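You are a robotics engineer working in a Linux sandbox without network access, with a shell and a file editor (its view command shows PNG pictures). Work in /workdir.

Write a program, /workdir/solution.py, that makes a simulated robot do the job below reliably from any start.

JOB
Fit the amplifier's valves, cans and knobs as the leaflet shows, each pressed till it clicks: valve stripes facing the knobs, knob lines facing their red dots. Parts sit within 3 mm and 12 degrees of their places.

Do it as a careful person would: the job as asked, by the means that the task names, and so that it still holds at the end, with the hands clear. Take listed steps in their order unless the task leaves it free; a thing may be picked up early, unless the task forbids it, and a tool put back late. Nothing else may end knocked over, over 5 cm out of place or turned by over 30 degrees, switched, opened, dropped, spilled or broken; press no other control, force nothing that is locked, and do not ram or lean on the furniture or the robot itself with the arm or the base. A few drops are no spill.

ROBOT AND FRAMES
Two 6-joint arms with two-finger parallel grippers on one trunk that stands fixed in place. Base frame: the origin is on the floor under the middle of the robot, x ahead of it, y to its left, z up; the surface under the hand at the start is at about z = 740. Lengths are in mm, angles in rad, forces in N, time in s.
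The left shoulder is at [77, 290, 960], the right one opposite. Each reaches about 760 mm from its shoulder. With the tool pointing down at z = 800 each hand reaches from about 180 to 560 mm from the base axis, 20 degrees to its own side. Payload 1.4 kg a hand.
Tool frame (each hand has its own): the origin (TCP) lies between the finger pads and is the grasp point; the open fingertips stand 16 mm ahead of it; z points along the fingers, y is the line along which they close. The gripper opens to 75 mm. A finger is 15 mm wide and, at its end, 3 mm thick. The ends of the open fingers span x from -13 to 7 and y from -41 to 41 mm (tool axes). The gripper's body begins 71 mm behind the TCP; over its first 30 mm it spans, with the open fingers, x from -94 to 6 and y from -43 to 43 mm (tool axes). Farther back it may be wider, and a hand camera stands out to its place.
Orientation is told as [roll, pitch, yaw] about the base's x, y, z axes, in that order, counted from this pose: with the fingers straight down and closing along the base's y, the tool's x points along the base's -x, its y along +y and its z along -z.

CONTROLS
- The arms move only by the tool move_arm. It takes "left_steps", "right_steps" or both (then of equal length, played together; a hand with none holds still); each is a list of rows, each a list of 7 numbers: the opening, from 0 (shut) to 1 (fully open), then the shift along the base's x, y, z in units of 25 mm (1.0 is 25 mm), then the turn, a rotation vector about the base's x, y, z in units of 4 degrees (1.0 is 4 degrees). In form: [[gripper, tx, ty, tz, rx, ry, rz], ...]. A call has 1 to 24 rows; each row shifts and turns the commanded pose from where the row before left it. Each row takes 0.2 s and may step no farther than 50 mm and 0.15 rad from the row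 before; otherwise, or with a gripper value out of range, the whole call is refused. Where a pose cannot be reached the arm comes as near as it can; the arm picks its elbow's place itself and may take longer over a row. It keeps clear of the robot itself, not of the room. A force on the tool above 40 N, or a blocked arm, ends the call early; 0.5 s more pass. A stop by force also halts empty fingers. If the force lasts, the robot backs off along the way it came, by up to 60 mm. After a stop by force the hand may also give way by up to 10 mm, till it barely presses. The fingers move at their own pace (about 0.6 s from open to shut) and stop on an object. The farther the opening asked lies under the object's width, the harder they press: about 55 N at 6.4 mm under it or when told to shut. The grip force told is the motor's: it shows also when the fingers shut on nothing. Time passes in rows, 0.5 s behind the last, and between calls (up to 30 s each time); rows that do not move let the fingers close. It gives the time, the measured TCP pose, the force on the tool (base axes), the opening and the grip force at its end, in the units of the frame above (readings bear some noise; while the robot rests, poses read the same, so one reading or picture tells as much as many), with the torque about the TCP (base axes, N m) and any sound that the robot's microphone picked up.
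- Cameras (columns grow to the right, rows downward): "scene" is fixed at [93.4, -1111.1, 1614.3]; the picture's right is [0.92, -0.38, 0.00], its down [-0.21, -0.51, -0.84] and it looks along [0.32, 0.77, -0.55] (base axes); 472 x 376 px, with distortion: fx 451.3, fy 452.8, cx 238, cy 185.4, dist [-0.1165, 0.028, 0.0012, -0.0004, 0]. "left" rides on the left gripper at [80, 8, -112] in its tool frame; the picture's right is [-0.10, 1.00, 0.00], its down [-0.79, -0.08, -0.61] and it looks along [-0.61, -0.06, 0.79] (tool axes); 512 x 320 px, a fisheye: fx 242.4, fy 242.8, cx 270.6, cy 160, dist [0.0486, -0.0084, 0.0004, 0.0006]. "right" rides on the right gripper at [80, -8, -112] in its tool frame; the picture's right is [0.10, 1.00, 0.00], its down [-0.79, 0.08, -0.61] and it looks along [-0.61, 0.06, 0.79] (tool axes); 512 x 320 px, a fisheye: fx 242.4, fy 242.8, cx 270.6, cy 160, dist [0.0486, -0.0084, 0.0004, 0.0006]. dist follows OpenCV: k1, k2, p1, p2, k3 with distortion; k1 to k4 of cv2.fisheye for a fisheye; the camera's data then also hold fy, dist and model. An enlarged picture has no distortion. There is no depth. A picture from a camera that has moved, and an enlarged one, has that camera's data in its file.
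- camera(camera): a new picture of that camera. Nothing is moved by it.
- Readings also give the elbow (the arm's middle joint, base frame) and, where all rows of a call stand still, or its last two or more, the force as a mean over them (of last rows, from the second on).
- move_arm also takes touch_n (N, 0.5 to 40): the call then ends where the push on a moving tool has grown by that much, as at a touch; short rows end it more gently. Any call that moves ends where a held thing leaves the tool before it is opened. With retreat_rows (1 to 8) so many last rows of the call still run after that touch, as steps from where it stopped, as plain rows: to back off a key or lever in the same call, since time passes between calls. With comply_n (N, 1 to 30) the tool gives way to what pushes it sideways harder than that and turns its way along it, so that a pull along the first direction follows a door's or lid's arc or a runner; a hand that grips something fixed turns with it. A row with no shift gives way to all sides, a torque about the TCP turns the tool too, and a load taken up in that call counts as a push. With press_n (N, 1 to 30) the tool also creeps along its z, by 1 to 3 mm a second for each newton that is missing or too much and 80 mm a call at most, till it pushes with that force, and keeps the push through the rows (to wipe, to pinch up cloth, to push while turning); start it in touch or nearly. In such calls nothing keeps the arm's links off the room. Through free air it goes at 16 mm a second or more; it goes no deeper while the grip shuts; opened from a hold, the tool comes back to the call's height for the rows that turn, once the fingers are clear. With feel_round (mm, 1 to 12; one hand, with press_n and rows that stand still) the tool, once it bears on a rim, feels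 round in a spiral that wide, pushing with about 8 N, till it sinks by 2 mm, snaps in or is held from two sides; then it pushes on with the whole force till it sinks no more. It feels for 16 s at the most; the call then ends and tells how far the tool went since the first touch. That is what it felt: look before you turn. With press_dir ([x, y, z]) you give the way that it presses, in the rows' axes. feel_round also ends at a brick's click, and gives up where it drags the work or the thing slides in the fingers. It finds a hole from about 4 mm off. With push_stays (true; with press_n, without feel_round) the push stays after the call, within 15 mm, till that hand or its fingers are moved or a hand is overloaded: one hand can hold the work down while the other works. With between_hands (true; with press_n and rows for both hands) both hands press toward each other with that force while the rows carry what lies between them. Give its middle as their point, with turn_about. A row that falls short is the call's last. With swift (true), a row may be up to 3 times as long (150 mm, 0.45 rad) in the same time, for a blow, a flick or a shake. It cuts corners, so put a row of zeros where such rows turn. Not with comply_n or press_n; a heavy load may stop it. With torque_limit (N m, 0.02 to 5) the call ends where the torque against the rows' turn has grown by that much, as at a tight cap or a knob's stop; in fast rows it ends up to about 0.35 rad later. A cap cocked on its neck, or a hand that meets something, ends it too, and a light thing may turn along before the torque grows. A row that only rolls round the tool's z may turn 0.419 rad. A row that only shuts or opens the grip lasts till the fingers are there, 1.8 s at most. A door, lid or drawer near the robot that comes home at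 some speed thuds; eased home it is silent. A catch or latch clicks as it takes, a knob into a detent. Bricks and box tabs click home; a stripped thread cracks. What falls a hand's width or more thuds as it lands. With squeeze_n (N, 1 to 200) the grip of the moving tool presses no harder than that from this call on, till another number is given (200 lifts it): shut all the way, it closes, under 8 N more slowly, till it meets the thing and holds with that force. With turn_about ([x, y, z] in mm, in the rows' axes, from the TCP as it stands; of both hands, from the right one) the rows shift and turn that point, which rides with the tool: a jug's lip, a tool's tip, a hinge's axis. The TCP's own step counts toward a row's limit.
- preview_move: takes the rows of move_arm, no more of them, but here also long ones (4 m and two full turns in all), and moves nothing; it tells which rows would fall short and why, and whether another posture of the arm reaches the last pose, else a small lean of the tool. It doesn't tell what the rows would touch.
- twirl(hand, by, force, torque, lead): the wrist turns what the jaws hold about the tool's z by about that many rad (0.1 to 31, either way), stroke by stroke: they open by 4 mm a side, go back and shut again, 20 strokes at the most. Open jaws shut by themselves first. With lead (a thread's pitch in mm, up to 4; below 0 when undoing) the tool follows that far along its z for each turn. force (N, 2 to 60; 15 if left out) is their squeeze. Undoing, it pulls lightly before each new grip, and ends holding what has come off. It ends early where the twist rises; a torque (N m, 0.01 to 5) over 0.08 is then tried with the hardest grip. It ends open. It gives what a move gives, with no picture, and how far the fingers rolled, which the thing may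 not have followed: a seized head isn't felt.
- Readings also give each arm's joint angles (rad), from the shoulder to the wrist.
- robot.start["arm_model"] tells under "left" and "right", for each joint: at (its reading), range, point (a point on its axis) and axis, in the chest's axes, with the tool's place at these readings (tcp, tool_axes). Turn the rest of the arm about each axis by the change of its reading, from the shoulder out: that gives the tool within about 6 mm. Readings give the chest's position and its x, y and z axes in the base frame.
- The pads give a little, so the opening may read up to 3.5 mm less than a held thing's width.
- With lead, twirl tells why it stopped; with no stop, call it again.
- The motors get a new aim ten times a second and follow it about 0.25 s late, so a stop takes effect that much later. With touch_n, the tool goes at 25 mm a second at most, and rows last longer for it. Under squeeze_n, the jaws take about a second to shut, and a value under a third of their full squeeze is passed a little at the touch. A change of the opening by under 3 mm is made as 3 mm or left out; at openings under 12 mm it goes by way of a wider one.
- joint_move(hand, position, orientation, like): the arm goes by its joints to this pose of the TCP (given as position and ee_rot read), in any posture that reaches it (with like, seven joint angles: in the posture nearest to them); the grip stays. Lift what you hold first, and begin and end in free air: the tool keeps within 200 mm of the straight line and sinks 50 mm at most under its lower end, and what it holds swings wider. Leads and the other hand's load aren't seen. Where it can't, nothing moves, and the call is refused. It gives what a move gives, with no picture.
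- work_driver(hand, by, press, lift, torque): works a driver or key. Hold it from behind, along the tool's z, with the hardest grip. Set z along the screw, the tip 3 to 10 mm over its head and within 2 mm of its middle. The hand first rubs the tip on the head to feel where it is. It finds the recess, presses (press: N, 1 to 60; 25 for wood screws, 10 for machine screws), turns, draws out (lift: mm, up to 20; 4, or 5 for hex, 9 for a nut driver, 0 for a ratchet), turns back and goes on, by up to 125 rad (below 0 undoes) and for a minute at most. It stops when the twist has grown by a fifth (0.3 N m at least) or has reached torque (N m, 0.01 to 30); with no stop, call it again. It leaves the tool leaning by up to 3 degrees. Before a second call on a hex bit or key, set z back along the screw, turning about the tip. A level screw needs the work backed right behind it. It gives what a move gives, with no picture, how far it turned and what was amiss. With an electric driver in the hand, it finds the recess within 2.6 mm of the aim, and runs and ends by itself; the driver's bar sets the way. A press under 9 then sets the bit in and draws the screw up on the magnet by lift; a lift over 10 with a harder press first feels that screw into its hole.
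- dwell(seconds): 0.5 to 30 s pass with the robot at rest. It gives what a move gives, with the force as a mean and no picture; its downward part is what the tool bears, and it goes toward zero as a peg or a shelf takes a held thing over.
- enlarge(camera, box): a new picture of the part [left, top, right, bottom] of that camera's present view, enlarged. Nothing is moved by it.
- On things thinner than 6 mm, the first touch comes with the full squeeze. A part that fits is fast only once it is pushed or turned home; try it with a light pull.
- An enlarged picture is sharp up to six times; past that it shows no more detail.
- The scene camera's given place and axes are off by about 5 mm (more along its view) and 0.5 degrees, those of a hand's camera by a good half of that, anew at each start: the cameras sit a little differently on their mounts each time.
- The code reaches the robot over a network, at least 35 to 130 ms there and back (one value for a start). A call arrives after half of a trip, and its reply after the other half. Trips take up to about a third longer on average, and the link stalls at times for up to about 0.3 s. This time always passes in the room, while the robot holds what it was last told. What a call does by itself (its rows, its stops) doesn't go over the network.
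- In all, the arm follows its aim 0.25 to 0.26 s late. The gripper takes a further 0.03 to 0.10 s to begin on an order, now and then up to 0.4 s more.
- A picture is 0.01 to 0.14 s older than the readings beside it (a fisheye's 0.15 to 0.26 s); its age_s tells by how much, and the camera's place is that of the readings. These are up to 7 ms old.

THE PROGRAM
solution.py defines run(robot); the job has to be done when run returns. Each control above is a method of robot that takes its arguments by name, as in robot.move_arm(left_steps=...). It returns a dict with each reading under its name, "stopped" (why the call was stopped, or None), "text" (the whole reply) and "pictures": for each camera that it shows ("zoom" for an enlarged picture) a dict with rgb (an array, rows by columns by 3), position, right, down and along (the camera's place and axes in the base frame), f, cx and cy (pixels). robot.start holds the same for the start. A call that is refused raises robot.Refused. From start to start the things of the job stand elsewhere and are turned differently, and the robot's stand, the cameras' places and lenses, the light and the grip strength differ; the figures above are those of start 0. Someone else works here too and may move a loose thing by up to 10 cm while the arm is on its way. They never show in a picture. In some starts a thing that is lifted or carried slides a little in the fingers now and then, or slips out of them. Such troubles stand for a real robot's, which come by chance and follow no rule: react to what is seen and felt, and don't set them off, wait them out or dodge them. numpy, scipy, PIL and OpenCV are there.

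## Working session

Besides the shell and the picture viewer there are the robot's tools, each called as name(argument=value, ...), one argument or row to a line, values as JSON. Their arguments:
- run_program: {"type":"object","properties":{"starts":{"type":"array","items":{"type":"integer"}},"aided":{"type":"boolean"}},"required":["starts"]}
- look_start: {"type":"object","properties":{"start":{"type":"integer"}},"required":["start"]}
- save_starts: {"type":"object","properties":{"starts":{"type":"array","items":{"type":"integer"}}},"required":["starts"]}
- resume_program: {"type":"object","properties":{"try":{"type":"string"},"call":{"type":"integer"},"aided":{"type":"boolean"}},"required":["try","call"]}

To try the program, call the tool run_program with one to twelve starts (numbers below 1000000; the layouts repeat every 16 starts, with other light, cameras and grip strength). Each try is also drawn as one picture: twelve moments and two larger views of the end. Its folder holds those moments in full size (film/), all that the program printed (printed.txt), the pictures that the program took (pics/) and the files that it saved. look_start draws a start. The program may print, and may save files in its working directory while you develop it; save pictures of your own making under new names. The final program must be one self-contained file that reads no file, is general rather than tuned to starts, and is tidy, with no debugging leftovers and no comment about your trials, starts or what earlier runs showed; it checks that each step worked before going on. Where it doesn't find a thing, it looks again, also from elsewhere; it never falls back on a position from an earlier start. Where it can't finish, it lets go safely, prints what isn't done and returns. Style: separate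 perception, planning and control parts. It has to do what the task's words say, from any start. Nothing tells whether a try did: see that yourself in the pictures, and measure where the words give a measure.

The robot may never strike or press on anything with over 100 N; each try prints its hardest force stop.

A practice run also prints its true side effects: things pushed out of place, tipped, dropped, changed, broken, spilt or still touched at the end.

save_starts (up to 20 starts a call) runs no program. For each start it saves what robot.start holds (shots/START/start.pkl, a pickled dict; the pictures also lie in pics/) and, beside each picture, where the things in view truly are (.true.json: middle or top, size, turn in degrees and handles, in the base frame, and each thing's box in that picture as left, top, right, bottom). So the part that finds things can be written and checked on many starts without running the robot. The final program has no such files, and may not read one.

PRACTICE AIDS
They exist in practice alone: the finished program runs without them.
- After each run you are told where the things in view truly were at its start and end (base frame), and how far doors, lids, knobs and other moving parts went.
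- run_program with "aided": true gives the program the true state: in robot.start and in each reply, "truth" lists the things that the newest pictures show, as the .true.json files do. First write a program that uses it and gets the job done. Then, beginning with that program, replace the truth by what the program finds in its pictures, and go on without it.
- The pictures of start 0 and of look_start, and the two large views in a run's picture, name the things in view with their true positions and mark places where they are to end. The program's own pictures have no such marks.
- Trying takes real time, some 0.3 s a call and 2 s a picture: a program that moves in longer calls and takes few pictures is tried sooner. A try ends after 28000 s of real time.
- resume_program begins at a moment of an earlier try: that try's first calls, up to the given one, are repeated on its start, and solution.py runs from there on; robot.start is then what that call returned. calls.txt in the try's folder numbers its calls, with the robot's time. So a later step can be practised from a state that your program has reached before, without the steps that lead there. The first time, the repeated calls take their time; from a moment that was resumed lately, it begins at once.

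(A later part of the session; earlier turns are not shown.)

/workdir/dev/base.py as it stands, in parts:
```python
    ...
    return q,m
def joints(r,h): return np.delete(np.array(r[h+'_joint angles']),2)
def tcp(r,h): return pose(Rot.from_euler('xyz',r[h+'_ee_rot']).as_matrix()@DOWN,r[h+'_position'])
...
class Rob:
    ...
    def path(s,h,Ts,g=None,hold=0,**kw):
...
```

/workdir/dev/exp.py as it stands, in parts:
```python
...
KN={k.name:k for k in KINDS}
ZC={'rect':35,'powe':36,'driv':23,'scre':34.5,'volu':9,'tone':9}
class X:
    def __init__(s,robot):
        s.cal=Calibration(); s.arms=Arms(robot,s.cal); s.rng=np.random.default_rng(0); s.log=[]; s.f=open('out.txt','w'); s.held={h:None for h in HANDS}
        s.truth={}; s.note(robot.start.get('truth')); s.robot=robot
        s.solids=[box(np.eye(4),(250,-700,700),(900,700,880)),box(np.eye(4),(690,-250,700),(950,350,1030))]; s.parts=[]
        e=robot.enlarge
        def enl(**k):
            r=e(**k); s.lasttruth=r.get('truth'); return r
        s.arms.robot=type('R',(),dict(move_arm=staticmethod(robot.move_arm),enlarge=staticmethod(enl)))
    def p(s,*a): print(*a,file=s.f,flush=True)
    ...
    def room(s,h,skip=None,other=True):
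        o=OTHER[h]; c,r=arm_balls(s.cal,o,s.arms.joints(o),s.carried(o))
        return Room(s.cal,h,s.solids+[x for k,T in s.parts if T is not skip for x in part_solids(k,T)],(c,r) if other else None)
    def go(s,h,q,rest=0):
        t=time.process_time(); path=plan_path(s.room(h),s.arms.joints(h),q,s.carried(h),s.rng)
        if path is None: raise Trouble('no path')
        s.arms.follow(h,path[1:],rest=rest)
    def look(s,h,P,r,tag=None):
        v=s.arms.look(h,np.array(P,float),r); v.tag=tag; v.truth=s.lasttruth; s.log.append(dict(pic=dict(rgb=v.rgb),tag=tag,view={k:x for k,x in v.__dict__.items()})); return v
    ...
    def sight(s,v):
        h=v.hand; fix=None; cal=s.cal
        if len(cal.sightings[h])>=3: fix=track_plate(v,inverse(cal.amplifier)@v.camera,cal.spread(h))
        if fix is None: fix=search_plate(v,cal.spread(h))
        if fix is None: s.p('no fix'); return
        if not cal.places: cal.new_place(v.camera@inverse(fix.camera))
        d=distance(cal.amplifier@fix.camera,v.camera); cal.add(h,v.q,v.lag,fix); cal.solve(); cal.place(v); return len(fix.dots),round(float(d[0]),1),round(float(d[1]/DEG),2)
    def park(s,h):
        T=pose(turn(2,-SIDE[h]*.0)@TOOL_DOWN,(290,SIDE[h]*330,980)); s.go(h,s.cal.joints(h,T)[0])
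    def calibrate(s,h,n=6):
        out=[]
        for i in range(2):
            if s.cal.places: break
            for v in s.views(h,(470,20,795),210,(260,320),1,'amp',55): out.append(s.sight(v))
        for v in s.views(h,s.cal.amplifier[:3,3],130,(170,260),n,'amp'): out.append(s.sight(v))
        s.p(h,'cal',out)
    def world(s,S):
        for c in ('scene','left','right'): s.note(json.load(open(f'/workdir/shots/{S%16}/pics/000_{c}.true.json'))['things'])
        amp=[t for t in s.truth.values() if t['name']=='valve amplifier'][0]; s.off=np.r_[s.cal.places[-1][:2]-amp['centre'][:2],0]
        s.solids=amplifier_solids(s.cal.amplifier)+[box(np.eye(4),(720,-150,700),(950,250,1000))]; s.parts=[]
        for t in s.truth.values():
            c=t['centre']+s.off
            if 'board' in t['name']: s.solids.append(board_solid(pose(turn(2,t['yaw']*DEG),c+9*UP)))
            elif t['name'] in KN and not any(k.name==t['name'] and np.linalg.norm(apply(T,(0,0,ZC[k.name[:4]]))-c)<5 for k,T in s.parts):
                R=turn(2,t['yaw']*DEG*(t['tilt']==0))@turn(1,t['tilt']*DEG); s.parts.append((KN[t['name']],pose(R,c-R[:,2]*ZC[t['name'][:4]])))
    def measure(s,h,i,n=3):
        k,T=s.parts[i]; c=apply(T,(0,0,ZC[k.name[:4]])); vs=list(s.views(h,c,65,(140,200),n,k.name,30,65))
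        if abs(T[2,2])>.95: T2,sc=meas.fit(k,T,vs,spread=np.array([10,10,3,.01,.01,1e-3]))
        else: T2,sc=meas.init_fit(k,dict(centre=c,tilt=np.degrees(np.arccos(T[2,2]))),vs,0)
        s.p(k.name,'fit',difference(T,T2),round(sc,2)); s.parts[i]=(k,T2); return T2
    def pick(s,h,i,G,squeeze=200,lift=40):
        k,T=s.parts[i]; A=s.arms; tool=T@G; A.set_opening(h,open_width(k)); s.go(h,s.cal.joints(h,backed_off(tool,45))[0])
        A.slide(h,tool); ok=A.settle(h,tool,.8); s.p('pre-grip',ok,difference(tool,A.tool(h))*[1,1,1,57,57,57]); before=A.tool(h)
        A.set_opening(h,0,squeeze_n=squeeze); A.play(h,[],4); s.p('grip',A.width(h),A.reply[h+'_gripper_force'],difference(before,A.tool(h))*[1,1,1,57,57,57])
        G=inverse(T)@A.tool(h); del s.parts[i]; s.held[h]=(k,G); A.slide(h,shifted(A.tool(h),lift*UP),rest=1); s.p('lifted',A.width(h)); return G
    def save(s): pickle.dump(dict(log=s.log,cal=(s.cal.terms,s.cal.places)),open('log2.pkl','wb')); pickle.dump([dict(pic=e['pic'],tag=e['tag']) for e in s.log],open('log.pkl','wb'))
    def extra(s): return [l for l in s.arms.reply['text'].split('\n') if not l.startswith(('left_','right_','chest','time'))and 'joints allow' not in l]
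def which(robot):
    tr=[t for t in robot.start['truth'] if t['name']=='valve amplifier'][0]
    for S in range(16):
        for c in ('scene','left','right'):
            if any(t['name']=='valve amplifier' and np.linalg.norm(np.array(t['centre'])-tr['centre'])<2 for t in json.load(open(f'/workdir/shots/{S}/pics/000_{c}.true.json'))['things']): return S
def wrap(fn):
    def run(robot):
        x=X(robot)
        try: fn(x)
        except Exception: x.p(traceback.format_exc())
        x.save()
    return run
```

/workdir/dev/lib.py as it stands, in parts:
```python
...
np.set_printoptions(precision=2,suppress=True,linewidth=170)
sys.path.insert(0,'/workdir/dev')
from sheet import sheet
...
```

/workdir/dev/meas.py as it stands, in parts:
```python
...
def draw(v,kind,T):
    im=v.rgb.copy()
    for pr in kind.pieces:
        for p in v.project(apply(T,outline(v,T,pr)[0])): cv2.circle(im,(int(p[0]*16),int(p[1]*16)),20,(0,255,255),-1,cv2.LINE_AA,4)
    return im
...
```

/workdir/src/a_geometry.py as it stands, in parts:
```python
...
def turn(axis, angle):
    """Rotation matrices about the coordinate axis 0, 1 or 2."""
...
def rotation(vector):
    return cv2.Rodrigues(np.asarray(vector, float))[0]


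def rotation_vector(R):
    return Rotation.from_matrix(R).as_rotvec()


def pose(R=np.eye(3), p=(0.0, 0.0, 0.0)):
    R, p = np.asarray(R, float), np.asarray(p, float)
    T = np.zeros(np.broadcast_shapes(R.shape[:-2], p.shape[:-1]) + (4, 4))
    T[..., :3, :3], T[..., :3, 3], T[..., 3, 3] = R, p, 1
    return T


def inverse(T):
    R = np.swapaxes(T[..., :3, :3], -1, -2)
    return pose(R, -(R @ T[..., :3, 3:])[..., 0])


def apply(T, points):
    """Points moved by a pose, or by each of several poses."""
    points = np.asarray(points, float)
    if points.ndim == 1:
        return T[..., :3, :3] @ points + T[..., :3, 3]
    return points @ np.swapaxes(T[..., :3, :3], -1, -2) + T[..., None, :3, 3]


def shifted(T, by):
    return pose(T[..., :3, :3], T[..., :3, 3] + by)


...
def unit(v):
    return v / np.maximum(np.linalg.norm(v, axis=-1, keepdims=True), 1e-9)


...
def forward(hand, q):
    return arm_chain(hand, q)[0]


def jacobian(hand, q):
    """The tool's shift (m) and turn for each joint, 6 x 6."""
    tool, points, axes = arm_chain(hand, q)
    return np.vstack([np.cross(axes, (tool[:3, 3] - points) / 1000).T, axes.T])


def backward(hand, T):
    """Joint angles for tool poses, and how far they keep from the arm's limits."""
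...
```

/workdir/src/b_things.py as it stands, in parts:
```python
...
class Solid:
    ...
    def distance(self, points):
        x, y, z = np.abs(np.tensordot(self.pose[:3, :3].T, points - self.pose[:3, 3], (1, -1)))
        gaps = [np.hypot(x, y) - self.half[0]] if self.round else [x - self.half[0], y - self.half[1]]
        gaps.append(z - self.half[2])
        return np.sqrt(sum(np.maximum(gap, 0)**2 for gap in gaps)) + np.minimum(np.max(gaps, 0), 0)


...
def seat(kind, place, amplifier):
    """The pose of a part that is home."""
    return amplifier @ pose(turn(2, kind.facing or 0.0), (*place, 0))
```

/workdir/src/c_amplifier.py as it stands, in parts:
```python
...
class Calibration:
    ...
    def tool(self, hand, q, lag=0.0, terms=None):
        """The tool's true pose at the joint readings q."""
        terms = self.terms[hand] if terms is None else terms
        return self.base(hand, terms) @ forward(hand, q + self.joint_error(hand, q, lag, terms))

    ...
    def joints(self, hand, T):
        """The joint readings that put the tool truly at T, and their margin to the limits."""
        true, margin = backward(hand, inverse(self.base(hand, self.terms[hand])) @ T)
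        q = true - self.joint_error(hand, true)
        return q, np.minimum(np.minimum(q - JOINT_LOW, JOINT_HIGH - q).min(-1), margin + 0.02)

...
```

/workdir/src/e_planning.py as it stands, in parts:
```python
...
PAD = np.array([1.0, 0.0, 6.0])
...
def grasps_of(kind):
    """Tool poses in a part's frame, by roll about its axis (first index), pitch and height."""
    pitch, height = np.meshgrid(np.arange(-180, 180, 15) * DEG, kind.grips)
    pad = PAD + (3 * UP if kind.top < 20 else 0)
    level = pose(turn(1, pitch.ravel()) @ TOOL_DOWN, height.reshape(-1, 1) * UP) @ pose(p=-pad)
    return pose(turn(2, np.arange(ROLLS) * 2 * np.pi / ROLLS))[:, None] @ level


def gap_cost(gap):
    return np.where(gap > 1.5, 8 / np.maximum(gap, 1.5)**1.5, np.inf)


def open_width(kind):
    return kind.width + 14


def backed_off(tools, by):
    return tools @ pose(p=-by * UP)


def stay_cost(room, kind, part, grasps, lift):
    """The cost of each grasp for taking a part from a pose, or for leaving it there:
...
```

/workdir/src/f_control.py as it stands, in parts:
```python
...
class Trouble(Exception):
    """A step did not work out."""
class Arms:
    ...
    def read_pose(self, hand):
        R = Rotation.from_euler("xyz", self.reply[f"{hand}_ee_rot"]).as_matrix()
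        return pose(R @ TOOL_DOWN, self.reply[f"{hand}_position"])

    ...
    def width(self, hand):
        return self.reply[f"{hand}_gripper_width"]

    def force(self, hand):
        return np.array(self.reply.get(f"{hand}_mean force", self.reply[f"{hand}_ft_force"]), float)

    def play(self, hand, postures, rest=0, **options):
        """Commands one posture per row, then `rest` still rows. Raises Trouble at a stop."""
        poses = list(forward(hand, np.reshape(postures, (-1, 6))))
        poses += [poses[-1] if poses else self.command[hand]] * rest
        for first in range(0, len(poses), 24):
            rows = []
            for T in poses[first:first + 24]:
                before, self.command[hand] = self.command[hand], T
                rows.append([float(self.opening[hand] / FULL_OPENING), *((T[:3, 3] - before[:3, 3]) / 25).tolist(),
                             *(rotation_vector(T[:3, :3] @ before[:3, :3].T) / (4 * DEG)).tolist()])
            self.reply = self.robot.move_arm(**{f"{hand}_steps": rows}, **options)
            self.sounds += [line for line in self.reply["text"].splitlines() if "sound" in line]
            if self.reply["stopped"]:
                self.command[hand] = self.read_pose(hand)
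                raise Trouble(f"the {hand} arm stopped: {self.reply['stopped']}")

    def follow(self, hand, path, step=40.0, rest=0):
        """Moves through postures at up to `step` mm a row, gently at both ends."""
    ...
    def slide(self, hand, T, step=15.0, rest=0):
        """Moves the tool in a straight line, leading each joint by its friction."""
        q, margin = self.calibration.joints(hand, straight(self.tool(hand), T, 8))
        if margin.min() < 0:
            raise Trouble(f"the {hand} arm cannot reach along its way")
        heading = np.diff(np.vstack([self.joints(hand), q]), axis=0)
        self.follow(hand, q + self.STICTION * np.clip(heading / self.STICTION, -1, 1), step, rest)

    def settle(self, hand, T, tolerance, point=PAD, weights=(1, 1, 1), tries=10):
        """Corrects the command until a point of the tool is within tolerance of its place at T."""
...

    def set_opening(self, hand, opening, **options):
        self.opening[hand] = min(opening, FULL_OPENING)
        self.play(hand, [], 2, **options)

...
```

View /workdir/view/a.png

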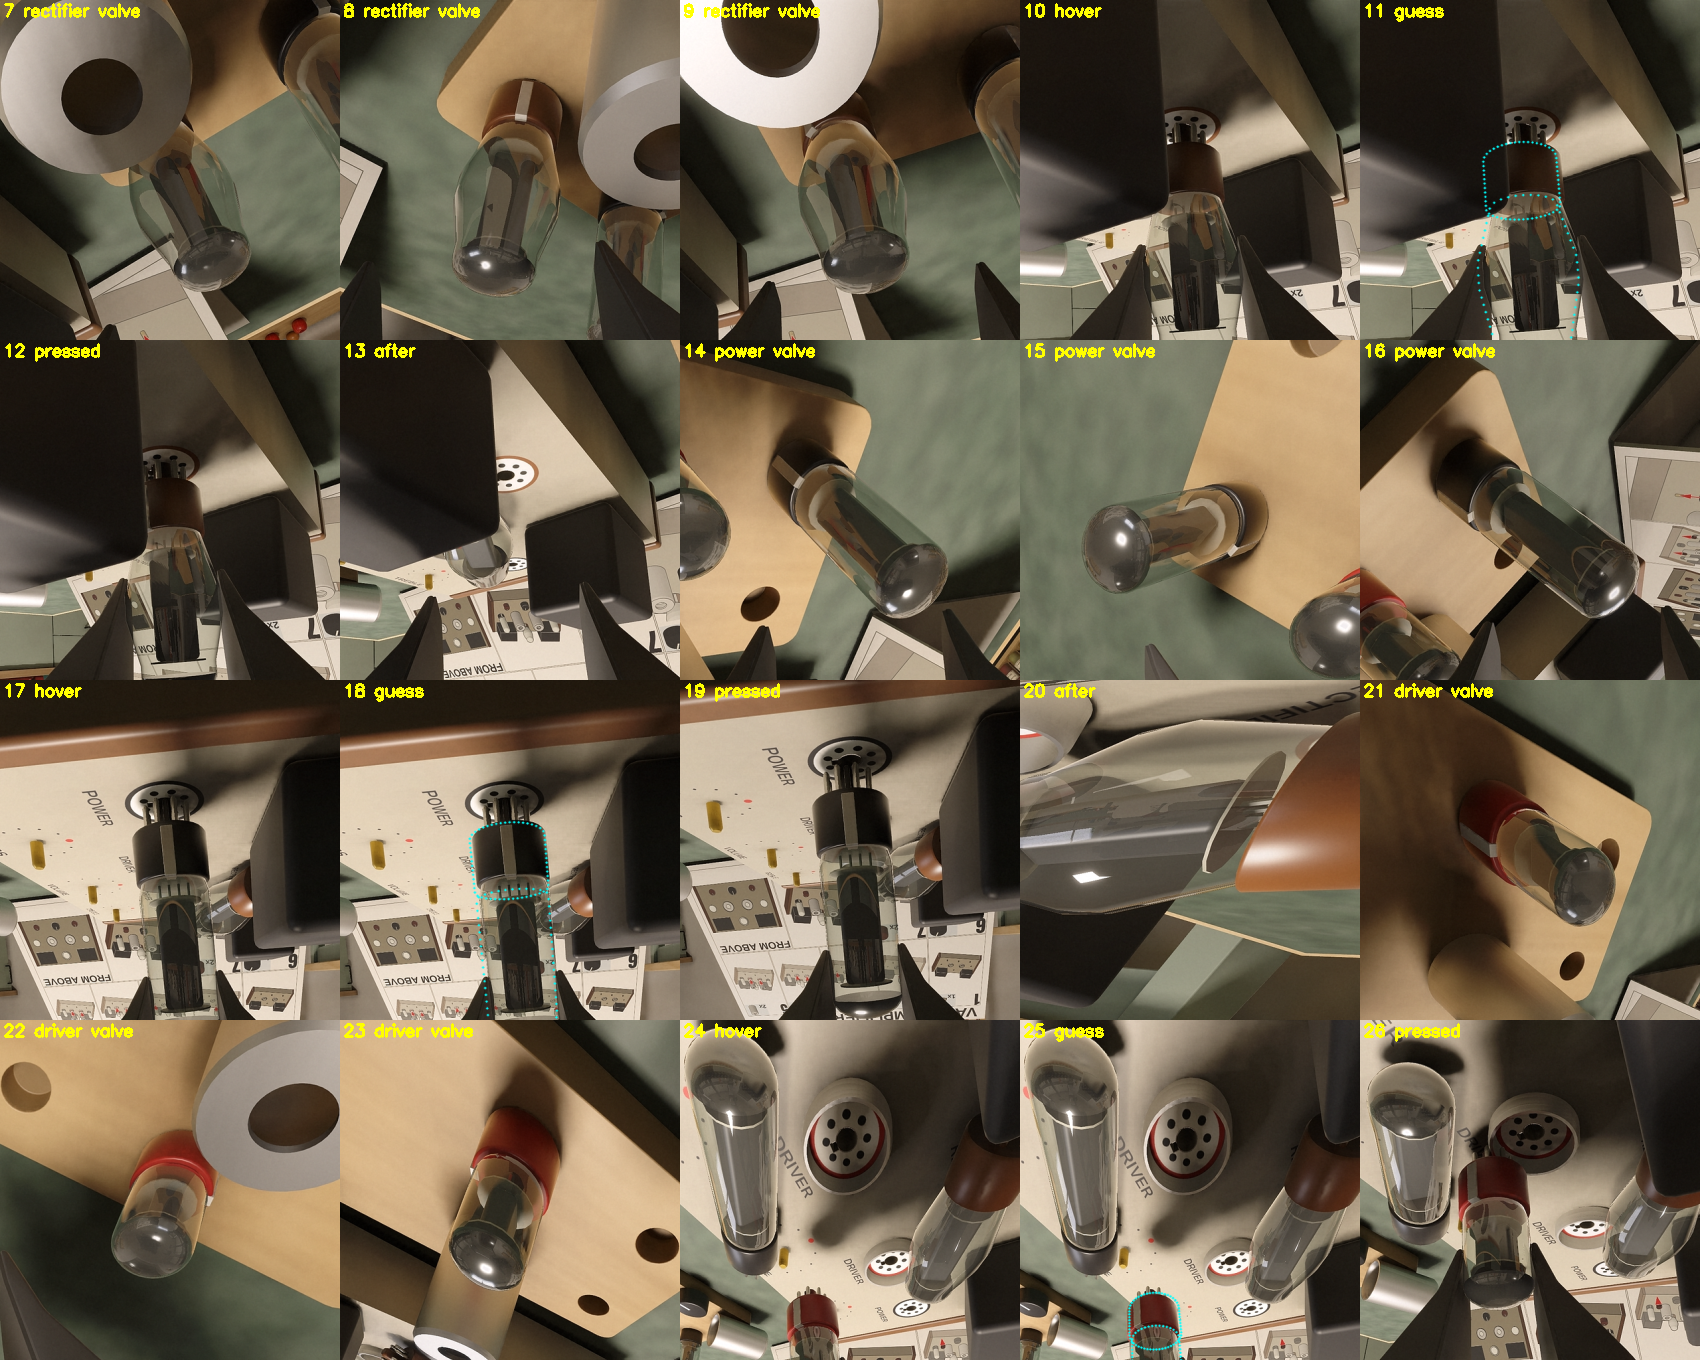

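```bash
cd /workdir
cat > solution.py <<'E'
import sys; sys.path.insert(0,'/workdir/dev')
from exp import *
def main(x):
    A=x.arms; h='left'; x.solids=[]
    A.set_opening(h,0)
    for tilt,px,mode in ((45,560,'slow'),(45,560,'fast'),(45,560,'vfast'),(30,540,'slow'),(45,560,'press'),(45,560,'ffpress'),(10,480,'slow')):
        T=pose(turn(2,.3)@turn(1,-tilt*DEG)@TOOL_DOWN,(px,460,800)); A.follow(h,[backward(h,shifted(T,60*UP))[0]]); A.slide(h,T)
        if tilt==45: T=pose(turn(2,.3)@turn(1,-tilt*DEG)@turn(2,np.pi/2)@TOOL_DOWN,(px,460,800))
        if tilt==45: A.slide(h,shifted(A.tool(h),40*UP)); A.follow(h,[x.cal.joints(h,shifted(T,40*UP))[0]])
        A.slide(h,shifted(T,-30*UP),rest=1)
        for z in range(32,70,3):
            A.slide(h,shifted(T,-z*UP),rest=1)
            if A.tool(h)[2,3]>800-z+4: break
        q=A.joints(h); J=jacobian(h,q); arm=forward(h,q)[:3,2]*.016; unitq=J.T@np.r_[-UP,np.cross(arm,-UP)]/JOINT_STIFFNESS; T0=A.read_pose(h); x.p('==',tilt,mode,T0[:3,3],np.degrees(unitq))
        def rep(t): x.p(t,A.force(h).round(1),np.degrees(A.aim(h)-A.joints(h)).round(1),np.round(distance(A.command[h],A.read_pose(h))[0]),(A.read_pose(h)[:3,3]-T0[:3,3]).round(1),round(distance(T0,A.read_pose(h))[1]/DEG,1),[e[:90] for e in x.extra() if 'so far' not in e])
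        try:
            if mode=='slow':
                for F in range(2,36,2):
                    A.play(h,[q+unitq*(F-1),q+unitq*F],1)
                    if F%6==0: rep(F)
            if mode=='fast':
                for F in (30,): A.play(h,[q+unitq*f for f in np.arange(1.5,F+.1,1.5)],2); rep(F)
            if mode=='vfast':
                for F in (30,): A.play(h,[q+unitq*f for f in np.arange(5,F+.1,5)],2); rep(F)
            if mode=='press':
                for F in (10,20,30): A.play(h,[],10,press_n=F,press_dir=[0,0,-1]); rep(F)
            if mode=='ffpress':
                for F in (10,20,30): A.play(h,[q+unitq*f for f in np.arange(F-8,F+.1,2)],2,press_n=F,press_dir=[0,0,-1]); rep(F)
        except Trouble as e: x.p(F,e); rep('')
        if mode in('press','ffpress'):
            try:
                A.play(h,[],2); rep('still')
            except Trouble as e: x.p(e)
            A.command[h]=A.read_pose(h)
        try: A.follow(h,[q],step=30,rest=1); rep('back')
        except Trouble as e: x.p(e)
        A.slide(h,shifted(A.tool(h),60*UP),rest=1); rep('up')
run=wrap(main)
E
```

```text
(no output)
```

run_program(
  starts=[11],
)

```text
start 11: the program ran to its end; ended at 85 s after 46 calls; force stops 0; side effects: none; picture: runs/013_start11/film.png
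truly, at the start (base frame, mm): valve amplifier middle [510.0, 17.0, 796.0], turned -4.0 degrees; rectifier valve middle [595.0, 186.0, 793.0], turned -55.0 degrees; power valve middle [595.0, 254.0, 794.0], turned -110.0 degrees; power valve middle [592.0, -308.0, 794.0], turned -40.0 degrees; driver valve middle [525.0, 254.0, 781.0], turned -75.0 degrees; driver valve middle [483.0, -397.0, 755.0], turned -3.0 degrees; screening can middle [525.0, 186.0, 792.0], turned -90.0 degrees; screening can middle [608.0, -219.0, 780.0], turned -84.0 degrees; tone knob middle [435.0, 169.0, 767.0], turned -70.0 degrees; volume knob middle [537.0, -217.0, 767.0], turned 83.0 degrees; tone knob middle [423.0, -321.0, 767.0], turned -23.0 degrees; valve board middle [525.0, 220.0, 749.0], turned -90.0 degrees; knob board middle [522.0, -274.0, 749.0], turned -90.0 degrees
truly, at the end (base frame, mm): valve amplifier middle [510.0, 17.0, 796.0], turned -4.0 degrees; rectifier valve middle [595.0, 186.0, 793.0], turned -55.0 degrees; power valve middle [595.0, 254.0, 794.0], turned -110.0 degrees; power valve middle [592.0, -308.0, 794.0], turned -40.0 degrees; driver valve middle [525.0, 254.0, 781.0], turned -75.0 degrees; driver valve middle [483.0, -397.0, 755.0], turned -3.0 degrees; screening can middle [525.0, 186.0, 792.0], turned -90.0 degrees; screening can middle [608.0, -219.0, 780.0], turned -84.0 degrees; tone knob middle [435.0, 169.0, 767.0], turned -70.0 degrees; volume knob middle [537.0, -217.0, 767.0], turned 83.0 degrees; tone knob middle [423.0, -321.0, 767.0], turned -23.0 degrees; valve board middle [525.0, 220.0, 749.0], turned -90.0 degrees; knob board middle [522.0, -274.0, 749.0], turned -90.0 degrees
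```

```bash
cd /workdir; cat runs/013_start11/out.txt
```

```text
== 45 slow [559.7 460.1 753.8] [ 0.    0.37  0.23  1.    0.24 -0.18]
6 [-0.8 -0.2  6.7] [ 0.   2.1  1.3  5.8  1.2 -1. ] 54.0 [-1.4  0.2 -2. ] 0.5 []
12 the left arm stopped: stopped in row 3 (left hand): the arm was blocked (hand on something outside); the commanded pose is now the measured one
 [0.5 0.  0.1] [0. 0. 0. 0. 0. 0.] 0.0 [4.3 1.2 4.7] 1.6 ['stopped in row 3 (left hand): the arm was blocked (hand on something outside); the command']
back [-1.1 -0.3  1.3] [-0.   0.   0.3 -0.6 -0.1  0.1] 0.0 [ 0.2  0.2 -0.1] 0.3 []
up [-0.5 -0.4 -0.4] [ 0.  -0.7 -0.3 -2.  -0.4  0. ] 17.0 [-7.8 -2.2 48.6] 3.2 []
== 45 fast [555.3 458.8 753. ] [ 0.    0.36  0.22  0.98  0.25 -0.17]
30 the left arm stopped: stopped in row 20 (left hand): the arm was blocked (hand on something outside); the commanded pose is now the measured one
 [-4.6 -2.   7.1] [0. 0. 0. 0. 0. 0.] 0.0 [ 1.  -0.4  0. ] 0.8 ['stopped in row 20 (left hand): the arm was blocked (hand on something outside); the comman']
back [0.3 0.2 2.6] [ 0.1  0.   1.  -1.7  0.3  0.2] 1.0 [1.1 0.3 0.6] 0.8 []
up [-0.2 -0.1 -1.2] [ 0.  -1.3  0.3 -3.9 -0.8  0. ] 25.0 [-10.4  -2.5  43.1] 5.4 []
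== 45 vfast [552.9 459.2 752.7] [ 0.    0.36  0.22  0.95  0.25 -0.17]
Traceback (most recent call last):
  File "/workdir/dev/exp.py", line 83, in run
    try: fn(x)
         ~~^^^
  File "solution.py", line 24, in main
    for F in (30,): A.play(h,[q+unitq*f for f in np.arange(5,F+.1,5)],2); rep(F)
                    ~~~~~~^^^^^^^^^^^^^^^^^^^^^^^^^^^^^^^^^^^^^^^^^^^^^^
  File "/workdir/src/f_control.py", line 51, in play
    self.reply = self.robot.move_arm(**{f"{hand}_steps": rows}, **options)
                 ~~~~~~~~~~~~~~~~~~~^^^^^^^^^^^^^^^^^^^^^^^^^^^^^^^^^^^^^^
Refused: row 1 steps farther than a row can; nothing moved
```

```bash
cd /workdir; cat > solution.py <<'E'
import sys; sys.path.insert(0,'/workdir/dev')
from exp import *
def main(x):
    A=x.arms; h='left'; x.solids=[]
    A.set_opening(h,0)
    def sync():
        A.play(h,[],3); r=A.reply; t=r['time']; T=A.read_pose(h); A.reply=x.robot.joint_move(hand=h,position=r[h+'_position'],orientation=r[h+'_ee_rot'],like=r[h+'_joint angles']); A.command[h]=T; x.p('sync',round(A.reply['time']-t,1),np.degrees(A.aim(h)-A.joints(h)),x.extra())
    for tilt,px,mode in ((45,560,'updown'),(45,560,'updown2'),(45,560,'press'),(45,560,'ffpress'),(45,560,'ffpress1'),(30,540,'slow'),(30,540,'press'),(10,480,'slow')):
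        T=pose(turn(2,.3)@turn(1,-tilt*DEG)@turn(2,np.pi/2*(tilt==45))@TOOL_DOWN,(px,460,800)); A.follow(h,[backward(h,shifted(T,60*UP))[0]]); A.slide(h,T)
        A.slide(h,shifted(T,-30*UP),rest=1)
        for z in range(36,70,4):
            A.slide(h,shifted(T,-z*UP),rest=1)
            if A.tool(h)[2,3]>800-z+3: break
        q=A.joints(h); J=jacobian(h,q); arm=forward(h,q)[:3,2]*.016; unitq=J.T@np.r_[-UP,np.cross(arm,-UP)]/JOINT_STIFFNESS; T0=A.read_pose(h); x.p('==',tilt,mode,T0[:3,3],np.degrees(unitq))
        def rep(t): x.p(t,A.reply['time'],A.force(h).round(1),np.degrees(A.aim(h)-A.joints(h)).round(1),np.round(distance(A.command[h],A.read_pose(h))[0]),(A.read_pose(h)[:3,3]-T0[:3,3]).round(1),round(distance(T0,A.read_pose(h))[1]/DEG,1),[e[:130] for e in x.extra() if 'so far' not in e])
        try:
            if mode=='slow':
                for F in range(2,36,2):
                    A.play(h,[q+unitq*(F-1),q+unitq*F],1)
                    if F%6==0: rep(F)
            if mode=='updown':
                for F in (12,18,24,30): up=[q+unitq*f for f in np.arange(0,F+.1,3)]; A.play(h,up+up[::-1],0); rep(F)
            if mode=='updown2':
                for F in (12,18,24,30): up=[q+unitq*f for f in np.arange(3,F+.1,3)]; A.play(h,up+[up[-1]]*3+up[::-1]+[q],0); rep(F)
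            if mode=='press':
                for F in (10,20,30): A.play(h,[],10,press_n=F,press_dir=[0,0,-1]); rep(F)
            if mode=='ffpress':
                for F in (10,20,30): A.play(h,[q+unitq*f for f in np.arange(F-8,F+.1,2)],2,press_n=F,press_dir=[0,0,-1]); rep(F)
            if mode=='ffpress1':
                for F in (24,): A.play(h,[q+unitq*f for f in np.arange(2,F+.1,2)],10,press_n=F,press_dir=[0,0,-1]); rep(F)
        except Exception as e: x.p(F,e); rep('')
        if 'press' in mode:
            try:
                A.play(h,[],2); rep('still')
            except Trouble as e: x.p(e)
        try: A.follow(h,[q],step=30,rest=1); rep('back')
        except Trouble as e: x.p(e)
        A.slide(h,shifted(A.tool(h),100*UP),rest=1); rep('up'); sync()
run=wrap(main)
E
```

```text
(no output)
```

run_program(
  starts=[11],
  aided=true,
)

```text
start 11: the program ran to its end; ended at 223 s after 130 calls; force stops 1, the hardest at 40 N; side effects: none; picture: runs/014_start11/film.png
truly, at the start (base frame, mm): valve amplifier middle [510.0, 17.0, 796.0], turned -4.0 degrees; rectifier valve middle [595.0, 186.0, 793.0], turned -55.0 degrees; power valve middle [595.0, 254.0, 794.0], turned -110.0 degrees; power valve middle [592.0, -308.0, 794.0], turned -40.0 degrees; driver valve middle [525.0, 254.0, 781.0], turned -75.0 degrees; driver valve middle [483.0, -397.0, 755.0], turned -3.0 degrees; screening can middle [525.0, 186.0, 792.0], turned -90.0 degrees; screening can middle [608.0, -219.0, 780.0], turned -84.0 degrees; tone knob middle [435.0, 169.0, 767.0], turned -70.0 degrees; volume knob middle [537.0, -217.0, 767.0], turned 83.0 degrees; tone knob middle [423.0, -321.0, 767.0], turned -23.0 degrees; valve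 board middle [525.0, 220.0, 749.0], turned -90.0 degrees; knob board middle [522.0, -274.0, 749.0], turned -90.0 degrees
truly, at the end (base frame, mm): valve amplifier middle [510.0, 17.0, 796.0], turned -4.0 degrees; rectifier valve middle [595.0, 186.0, 793.0], turned -55.0 degrees; power valve middle [595.0, 254.0, 794.0], turned -110.0 degrees; power valve middle [592.0, -308.0, 794.0], turned -40.0 degrees; driver valve middle [525.0, 254.0, 781.0], turned -75.0 degrees; driver valve middle [483.0, -397.0, 755.0], turned -3.0 degrees; screening can middle [525.0, 186.0, 792.0], turned -90.0 degrees; screening can middle [608.0, -219.0, 780.0], turned -84.0 degrees; tone knob middle [435.0, 169.0, 767.0], turned -70.0 degrees; volume knob middle [537.0, -217.0, 767.0], turned 83.0 degrees; tone knob middle [423.0, -321.0, 767.0], turned -23.0 degrees; valve board middle [525.0, 220.0, 749.0], turned -90.0 degrees; knob board middle [522.0, -274.0, 749.0], turned -90.0 degrees
```

```bash
cd /workdir; cat runs/014_start11/out.txt
```

```text
== 45 updown [559.1 459.9 753.9] [ 0.    0.37  0.22  1.    0.24 -0.18]
12 16.0 [ 0.8  1.1 -1. ] [-0.   0.1 -0.1  0.2 -0.1  0. ] 1.0 [0.2 0.1 0.5] 0.2 []
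18 19.4 [-2.  -2.3  2.3] [ 0.2 -0.   0.2 -0.1  0.1  0.2] 2.0 [0.  1.5 0.2] 0.1 []
24 23.6 [ 2.6  2.2 -2.3] [-0.1  0.1  0.   0.   0.1  0.2] 1.0 [ 0.5 -0.6  0.7] 0.3 []
30 28.8 [1.6 0.4 1.4] [ 0.1 -0.  -0.2  0.3  0.1  0.2] 0.0 [-0.3  0.3 -0.1] 0.2 []
back 30.2 [ 0.5  0.2 -0.4] [ 0.  -0.  -0.1  0.3  0.1  0.2] 1.0 [0.4 0.4 0.6] 0.3 []
up 32.8 [-1.1 -0.4 -1.1] [-0.  -0.4 -0.3  0.3 -0.   0. ] 5.0 [ 0.6  0.  98.7] 0.2 []
sync 0.8 [-0.03 -0.01  0.06 -0.11 -0.03 -0.02] []
== 45 updown2 [559.  459.7 753.9] [ 0.    0.37  0.22  1.    0.24 -0.18]
12 46.8 [-1.   0.  -1.1] [-0.1  0.1 -0.2  0.4 -0.1 -0. ] 1.0 [ 0.3 -0.5  0.5] 0.2 []
18 50.6 [ 3.1  2.1 -2.8] [-0.1  0.1 -0.2  0.3 -0.1 -0. ] 1.0 [ 0.3 -0.5  0.8] 0.2 []
24 55.1 [ 3.1  1.1 -2.1] [ 0.1  0.  -0.2  0.5  0.2  0.2] 1.0 [-0.4  0.6  0.4] 0.3 []
30 60.5 [-0.6 -0.7 -2.1] [0.1 0.1 0.1 0.1 0.1 0.1] 2.0 [0.8 0.7 1.4] 0.3 []
back 62.0 [ 0.4  0.4 -0. ] [-0.   0.   0.1  0.1  0.1  0.1] 1.0 [ 0.8 -0.1  0.8] 0.3 []
up 64.5 [-0.2  0.1 -1.5] [-0.  -0.6 -0.3  0.5 -0.  -0. ] 5.0 [ 1.8 -0.4 98.7] 0.2 []
sync 0.8 [ 0.01 -0.02  0.04 -0.19 -0.13 -0.02] []
== 45 press [558.7 460.4 753.9] [ 0.    0.37  0.22  1.    0.24 -0.18]
10 78.2 [-9.2 -2.7  9.8] [ 0.3 -1.   0.3  3.1  1.  -0.1] 8.0 [ 6.2  3.  -1.7] 2.5 []
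20 80.8 [-17.3  -3.8  17.4] [ 0.9 -4.5  2.   9.6  2.2 -0.2] 23.0 [19.  11.5 -3.8] 7.2 []
30 the left arm stopped: stopped in row 5 (left hand): the force on the tool passed its limit at 40 N (the readings are from after the stop); the commanded pose is now the measured one
 82.3 [-20.5  -4.2  20.5] [0. 0. 0. 0. 0. 0.] 0.0 [29.5 17.3  1.6] 12.2 ['stopped in row 5 (left hand): the force on the tool passed its limit at 40 N (the readings are from after the stop); the commanded']
still 83.3 [-1.7 -0.6  0.8] [-0.   0.  -0.  -0.6 -0.1 -0.1] 2.0 [28.2 16.9 -0.4] 11.5 []
back 84.9 [1.6 0.6 2.7] [ 0.  -0.6  1.2  0.  -0.5 -0.2] 6.0 [4.9 3.7 0.5] 0.7 []
up 87.7 [-0.4 -0.2 -1.1] [-0.1 -1.2  0.5 -1.5 -0.5  0. ] 13.0 [ 3.2  2.8 91.4] 1.7 []
sync 0.8 [ 0.07 -0.02 -0.06  0.07  0.09  0.01] ['stops so far: 1, the hardest at 40 N']
== 45 ffpress [558.7 460.3 754.9] [ 0.    0.37  0.23  1.    0.24 -0.18]
10 100.7 [-4.  -1.3 13.1] [ 0.1  3.3  2.1  9.7  2.4 -1.7] 88.0 [-2.9 -0.7 -4.6] 0.7 []
20 the left arm stopped: stopped in row 7 (left hand): the arm was blocked (hand on something outside); the commanded pose is now the measured one
 103.2 [-4.1 -1.2 22. ] [0. 0. 0. 0. 0. 0.] 0.0 [-0.9 -1.  -0.6] 0.9 ['stopped in row 7 (left hand): the arm was blocked (hand on something outside); the commanded pose is now the measured one']
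still 104.2 [-3.1 -1.1  2. ] [ 0.   0.   0.  -0.  -0.1  0.1] 0.0 [-0.9 -0.7 -0.6] 0.8 []
back 105.6 [-2.5 -0.6  2.1] [ 0.   0.   0.3 -0.8  0.3  0.2] 1.0 [-0.5 -0.6 -0.5] 0.6 []
up 108.2 [ 0.   0.2 -1.6] [ 0.1 -1.1  0.4 -2.6 -0.5  0.4] 17.0 [-6.3 -1.5 87.8] 3.5 []
sync 0.8 [ 0.03 -0.06 -0.01  0.06  0.11 -0.05] ['stops so far: 2, the hardest at 40 N']
== 45 ffpress1 [558.4 460.7 754.9] [ 0.    0.37  0.23  1.    0.24 -0.18]
24 the left arm stopped: stopped in row 22 (left hand): the arm was blocked (hand on something outside); the commanded pose is now the measured one
 124.7 [-3.7 -0.2 25.5] [0. 0. 0. 0. 0. 0.] 0.0 [ 0.6 -0.1  1.7] 2.0 ['stopped in row 22 (left hand): the arm was blocked (hand on something outside); the commanded pose is now the measured one']
still 125.7 [-3.7 -1.4  3.3] [-0.  -0.   0.  -0.8 -0.2  0. ] 3.0 [-1.4 -0.6 -0.9] 1.4 []
back 127.1 [-4.  -0.9  5.2] [ 0.1 -0.2  0.6 -1.1  0.7  0.1] 1.0 [-0.1 -0.9 -1.1] 0.9 []
up 129.9 [-0.1  0.1 -1. ] [-0.1 -1.5 -0.  -3.3 -0.8  0.1] 26.0 [-11.1  -3.8  79.3] 5.3 []
sync 0.8 [ 0.04 -0.02 -0.04  0.07  0.02  0.03] ['stops so far: 3, the hardest at 40 N']
== 30 slow [538.1 461.  757.8] [0.   0.35 0.21 0.51 0.   0.  ]
6 145.7 [ 0.2 -0.5  6.2] [-0.   2.   1.4  2.6 -0.1 -0. ] 38.0 [-0.9  0.  -0.8] 0.4 []
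12 149.3 [ 0.3  0.7 10.6] [ 0.1  4.   2.5  5.6 -0.  -0. ] 75.0 [-2.6  0.  -2.2] 0.6 []
18 152.9 [ 1.2  0.1 17.5] [ 0.   6.1  3.6  8.6 -0.1 -0. ] 109.0 [-4.3 -0.9 -4. ] 1.0 []
24 156.5 [-2.6  0.2 23.1] [-0.1  7.8  5.  10.9 -0.1 -0. ] 141.0 [-7.1 -2.5 -7.1] 1.9 []
26 the left arm stopped: stopped in row 3 (left hand): the arm was blocked (hand on something outside); the commanded pose is now the measured one
 158.2 [-0.2  0.3  3.6] [0. 0. 0. 0. 0. 0.] 0.0 [-0.3  0.8  0. ] 0.2 ['stopped in row 3 (left hand): the arm was blocked (hand on something outside); the commanded pose is now the measured one']
back 159.6 [-0.7 -0.5  3.4] [ 0.   0.1 -0.1  0.1 -0.   0. ] 1.0 [-0.3  0.3  0.4] 0.1 []
up 162.2 [ 0.3 -0.7 -1. ] [ 0.1 -0.5 -1.5 -0.1 -0.  -0. ] 16.0 [-7.8 -2.  91.2] 1.8 []
sync 0.8 [ 0.03 -0.07  0.13 -0.18  0.01  0.03] ['stops so far: 4, the hardest at 40 N']
== 30 press [536.8 460.2 758.1] [0.   0.35 0.21 0.5  0.   0.  ]
10 174.4 [-6.8 -2.1 10. ] [ 0.1  0.6  0.2 -0.7 -0.2 -0.2] 5.0 [ 0.2  0.5 -1.5] 0.0 []
20 177.0 [-12.6  -4.   18.8] [ 0.   0.4  0.5 -1.  -0.2 -0.1] 4.0 [ 0.2  0.4 -2.6] 0.2 []
30 179.6 [-17.8  -5.7  28. ] [ 0.  -0.2  1.5 -2.1 -0.2 -0.1] 3.0 [ 0.2  0.5 -4.2] 0.9 []
still 180.6 [-17.4  -5.9  30. ] [ 0.  -0.2  1.5 -2.1 -0.2 -0.1] 3.0 [ 0.2  0.5 -4.2] 0.9 []
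back 182.0 [-13.7  -5.   26.7] [ 0.1 -1.1  1.4 -1.2 -0.   0.1] 4.0 [ 0.   1.  -3.7] 0.9 []
up 184.6 [ 3.8  1.  -2. ] [ 0.  -5.4 -5.5 10.5  0.1  0.1] 61.0 [ 0.2  1.1 38.3] 1.0 []
sync 0.8 [-0.01 -0.   -0.05  0.05 -0.06 -0.11] ['stops so far: 4, the hardest at 40 N']
== 10 slow [477.8 459.7 757. ] [ 0.    0.31  0.16 -0.01 -0.01  0.  ]
6 199.8 [1.5 0.2 6. ] [-0.1  1.8  0.9 -0.1 -0.1 -0. ] 20.0 [-0.4 -0.4 -0.5] 0.1 []
12 203.6 [ 4.2  2.2 11.3] [-0.2  3.5  1.9 -0.2 -0.1 -0.2] 41.0 [-0.4 -1.5 -1.2] 0.2 []
18 207.2 [ 3.7  1.2 17.9] [ 0.   5.4  2.6 -0.1 -0.1 -0.1] 61.0 [-1.2 -0.6 -2.2] 0.3 []
24 210.8 [-0.7 -0.8 22.4] [ 0.   6.9  3.9 -0.6 -0.2 -0.1] 80.0 [-1.9 -0.8 -3.3] 0.6 []
30 214.4 [ 0.  -0.2 28.2] [ 0.1  8.8  4.2 -0.3 -0.1 -0.1] 97.0 [-4.6 -1.5 -5.5] 1.0 []
back 218.8 [-3.  -0.3  0.5] [-0.1 -0.1  0.2 -0.3  0.1 -0.1] 1.0 [ 0.5 -1.3  0.3] 0.2 []
up 221.4 [-0.1  0.2 -0.6] [ 0.1 -0.9  0.4 -0.4 -0.   0. ] 5.0 [ 0.8 -1.5 98.3] 0.8 []
sync 0.8 [ 0.05 -0.02 -0.01  0.03 -0.01 -0.06] ['stops so far: 4, the hardest at 40 N']
```

```bash
cd /workdir
python3 - <<'E'
s=open('/workdir/src/f_control.py').read()
s=s.replace('''            if self.reply["stopped"]:
                self.command[hand] = self.read_pose(hand)
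                raise Trouble(f"the {hand} arm stopped: {self.reply['stopped']}")
''','''            if self.reply["stopped"] or "out of reach" in self.reply["text"]:
                why = self.reply["stopped"] or "a row fell short"
                self.relax(hand)
                raise Trouble(f"the {hand} arm: {why}")

    def relax(self, hand):
        """Makes the pose that the arm has come to its commanded pose."""
        self.reply = self.robot.dwell(seconds=0.5)
        self.command[hand] = self.read_pose(hand)
        try:
            self.reply = self.robot.joint_move(
                hand=hand, position=self.reply[f"{hand}_position"], orientation=self.reply[f"{hand}_ee_rot"],
                like=self.reply[f"{hand}_joint angles"])
        except self.robot.Refused:
            pass
''')
s=s.replace('''    def set_opening(''','''    def push_offset(self, hand, q, force):
        """How far the command must lead the soft joints for the pads to bear on with a force."""
        lever = forward(hand, q)[:3, :3] @ PAD / 1000
        return jacobian(hand, q).T @ np.concatenate([force, np.cross(lever, force)]) / JOINT_STIFFNESS

    def set_opening(''')
open('/workdir/src/f_control.py','w').write(s)
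s=open('/workdir/src/e_planning.py').read()
s=s.replace('''def gap_cost(''','''def centred(kind, grasp):
    """The grasp after the pads have brought the part's axis midway between them."""
    part = inverse(grasp)
    axis, point = part[:3, 2], part[:3, 3]
    point = point + axis * ((PAD - point) @ axis)
    R = rotation(np.cross(axis, unit(axis * [1, 0, 1])))
    return inverse(pose(R, point * [1, 0, 1] - R @ point) @ part)


def gap_cost(''')
open('/workdir/src/e_planning.py','w').write(s)
s=open('/workdir/dev/exp.py').read()
s=s.replace("enlarge=staticmethod(enl))","enlarge=staticmethod(enl),dwell=staticmethod(getattr(robot,'dwell',None)),joint_move=staticmethod(getattr(robot,'joint_move',None)),Refused=getattr(robot,'Refused',None))")
s=s.replace("R=turn(2,t['yaw']*DEG*(t['tilt']==0))@","R=turn(2,(t['yaw']*DEG-(KN[t['name']].facing or 0)*-1)*(t['tilt']==0))@")
s=s.replace("G=inverse(T)@A.tool(h); del","G=centred(k,inverse(T)@A.tool(h)); del")
s=s.replace("box(np.eye(4),(720,-150,700),(950,250,1000))]; s.parts=[]","box(np.eye(4),(715,-270,700),(950,280,1000))]; s.parts=[]")
s=s.replace("s.off=np.r_","s.off=np.r_")
open('/workdir/dev/exp.py','w').write(s)
E
cat > solution.py <<'E'
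import sys; sys.path.insert(0,'/workdir/dev')
from exp import *
def insert(x,h,goal):
    k,G=x.held[h]; A=x.arms; tool=goal@G; z0=k.drums[0][1]; tip=apply(inverse(G),(0,0,z0))
    x.go(h,x.cal.joints(h,shifted(tool,(k.hover+15)*UP))[0]); A.slide(h,shifted(tool,(k.hover+1)*UP),rest=1)
    v=x.look(h,goal[:3,3]+20*UP,70,'hover'); x.p('sight',x.sight(v)); tool=goal@G; v.guess=A.tool(h)@inverse(G); x.log.append(dict(pic=dict(rgb=meas.draw(v,k,v.guess)),tag='guess'))
    def now():
        P=inverse(goal)@A.tool(h)@inverse(G); return np.r_[apply(P,(0,0,z0))-[0,0,z0],np.degrees(rotation_vector(P[:3,:3]))]
    def rep(tag): x.p(tag,now().round(1),'F',A.force(h).round(0),A.width(h),[e for e in x.extra() if 'so far' not in e])
    high=14 if k.is_valve else 10 if k is CAN else 13
    errs=[(0,0,0),(1.5,0,0),(-1.5,0,0),(0,1.5,0),(0,-1.5,0),(3,0,0),(0,-3,0),(0,0,8),(0,0,-15),(0,0,0)]
    if k is CAN: A.slide(h,shifted(tool,(high+3)*UP),step=8); errs=errs[:7]+errs[-1:]
    if k is DRIVER or k is POWER: errs=errs[:1]
    for e in errs:
        t=goal@pose(turn(2,e[2]*DEG),(e[0],e[1],0))@G
        A.slide(h,shifted(t,(high+2)*UP)); A.settle(h,shifted(t,(high+2)*UP),.4,tip,(1,1,.2),6); a=now()
        A.slide(h,shifted(t,(high-4)*UP),step=3,rest=1); b=now()
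        q=x.cal.joints(h,shifted(t,(high-6)*UP))[0]; A.follow(h,[q+A.push_offset(h,q,-4*UP)],step=8,rest=2)
        x.p(e,a[[0,1,2,5]].round(1),b[[0,1,2,5]].round(1),end:=''); rep('   ')
    for F in range(6,37,3):
        q=x.cal.joints(h,shifted(tool,max(now()[2]-1,0)*UP))[0]; u=A.push_offset(h,q,-UP); up=[q+u*f for f in np.linspace(3,F,9)]
        try: A.play(h,up+[up[-1]]*3+up[::-1],2)
        except Trouble as e: x.p(e); break
        rep(f'F{F}')
        if any('click' in e for e in x.extra()): break
    x.look(h,goal[:3,3]+20*UP,70,'pressed')
    A.follow(h,[A.joints(h)],step=10,rest=1); rep('relaxed'); A.set_opening(h,open_width(k)); x.held[h]=None
    A.slide(h,backed_off(A.tool(h),45),rest=2); v=x.look(h,goal[:3,3]+20*UP,80,'after'); x.parts.append((k,goal))
    x.p([t for t in v.truth if t['name']==k.name and t['centre'][2]>790],apply(goal,(0,0,ZC[k.name[:4]]))-x.off)
def main(x):
    S=which(x.robot); x.park('right'); x.calibrate('left'); x.world(S); h='left'
    for kind in (RECTIFIER,POWER,DRIVER,CAN,TONE):
        I=[i for i,(k,T) in enumerate(x.parts) if k is kind and T[1,3]>100 and T[2,2]>.95]
        if not I: continue
        i=I[0]; T=x.parts[i][1]; Gs=grasps_of(kind); t=time.process_time()
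        a=stay_cost(x.room(h,T),kind,T,Gs,30)+(1+Gs[...,2,2])*2; best=(np.inf,)
        for pl in kind.places:
            if kind is CAN and any(k is DRIVER and P[2,3]>790 for k,P in x.parts) and not any(k is DRIVER and np.linalg.norm(P[:2,3]-seat(kind,pl,x.cal.amplifier)[:2,3])<5 for k,P in x.parts): continue
            goal=seat(kind,pl,x.cal.amplifier); b=stay_cost(x.room(h),kind,goal,Gs,kind.hover+15)
            for r in (range(24) if kind is CAN else [0]):
                c=a+np.roll(b,r,0); j=np.unravel_index(np.argmin(c),c.shape)
                if c[j]<best[0]: best=(c[j],j,goal@pose(turn(2,-r*15*DEG)))
        x.p('==',kind.name,np.isfinite(a).sum(),np.isfinite(b).sum(),best[:2])
        if not np.isfinite(best[0]): continue
        x.measure(h,i); x.pick(h,i,Gs[best[1]]); insert(x,h,best[2])
run=wrap(main)
E
```

```text
(no output)
```

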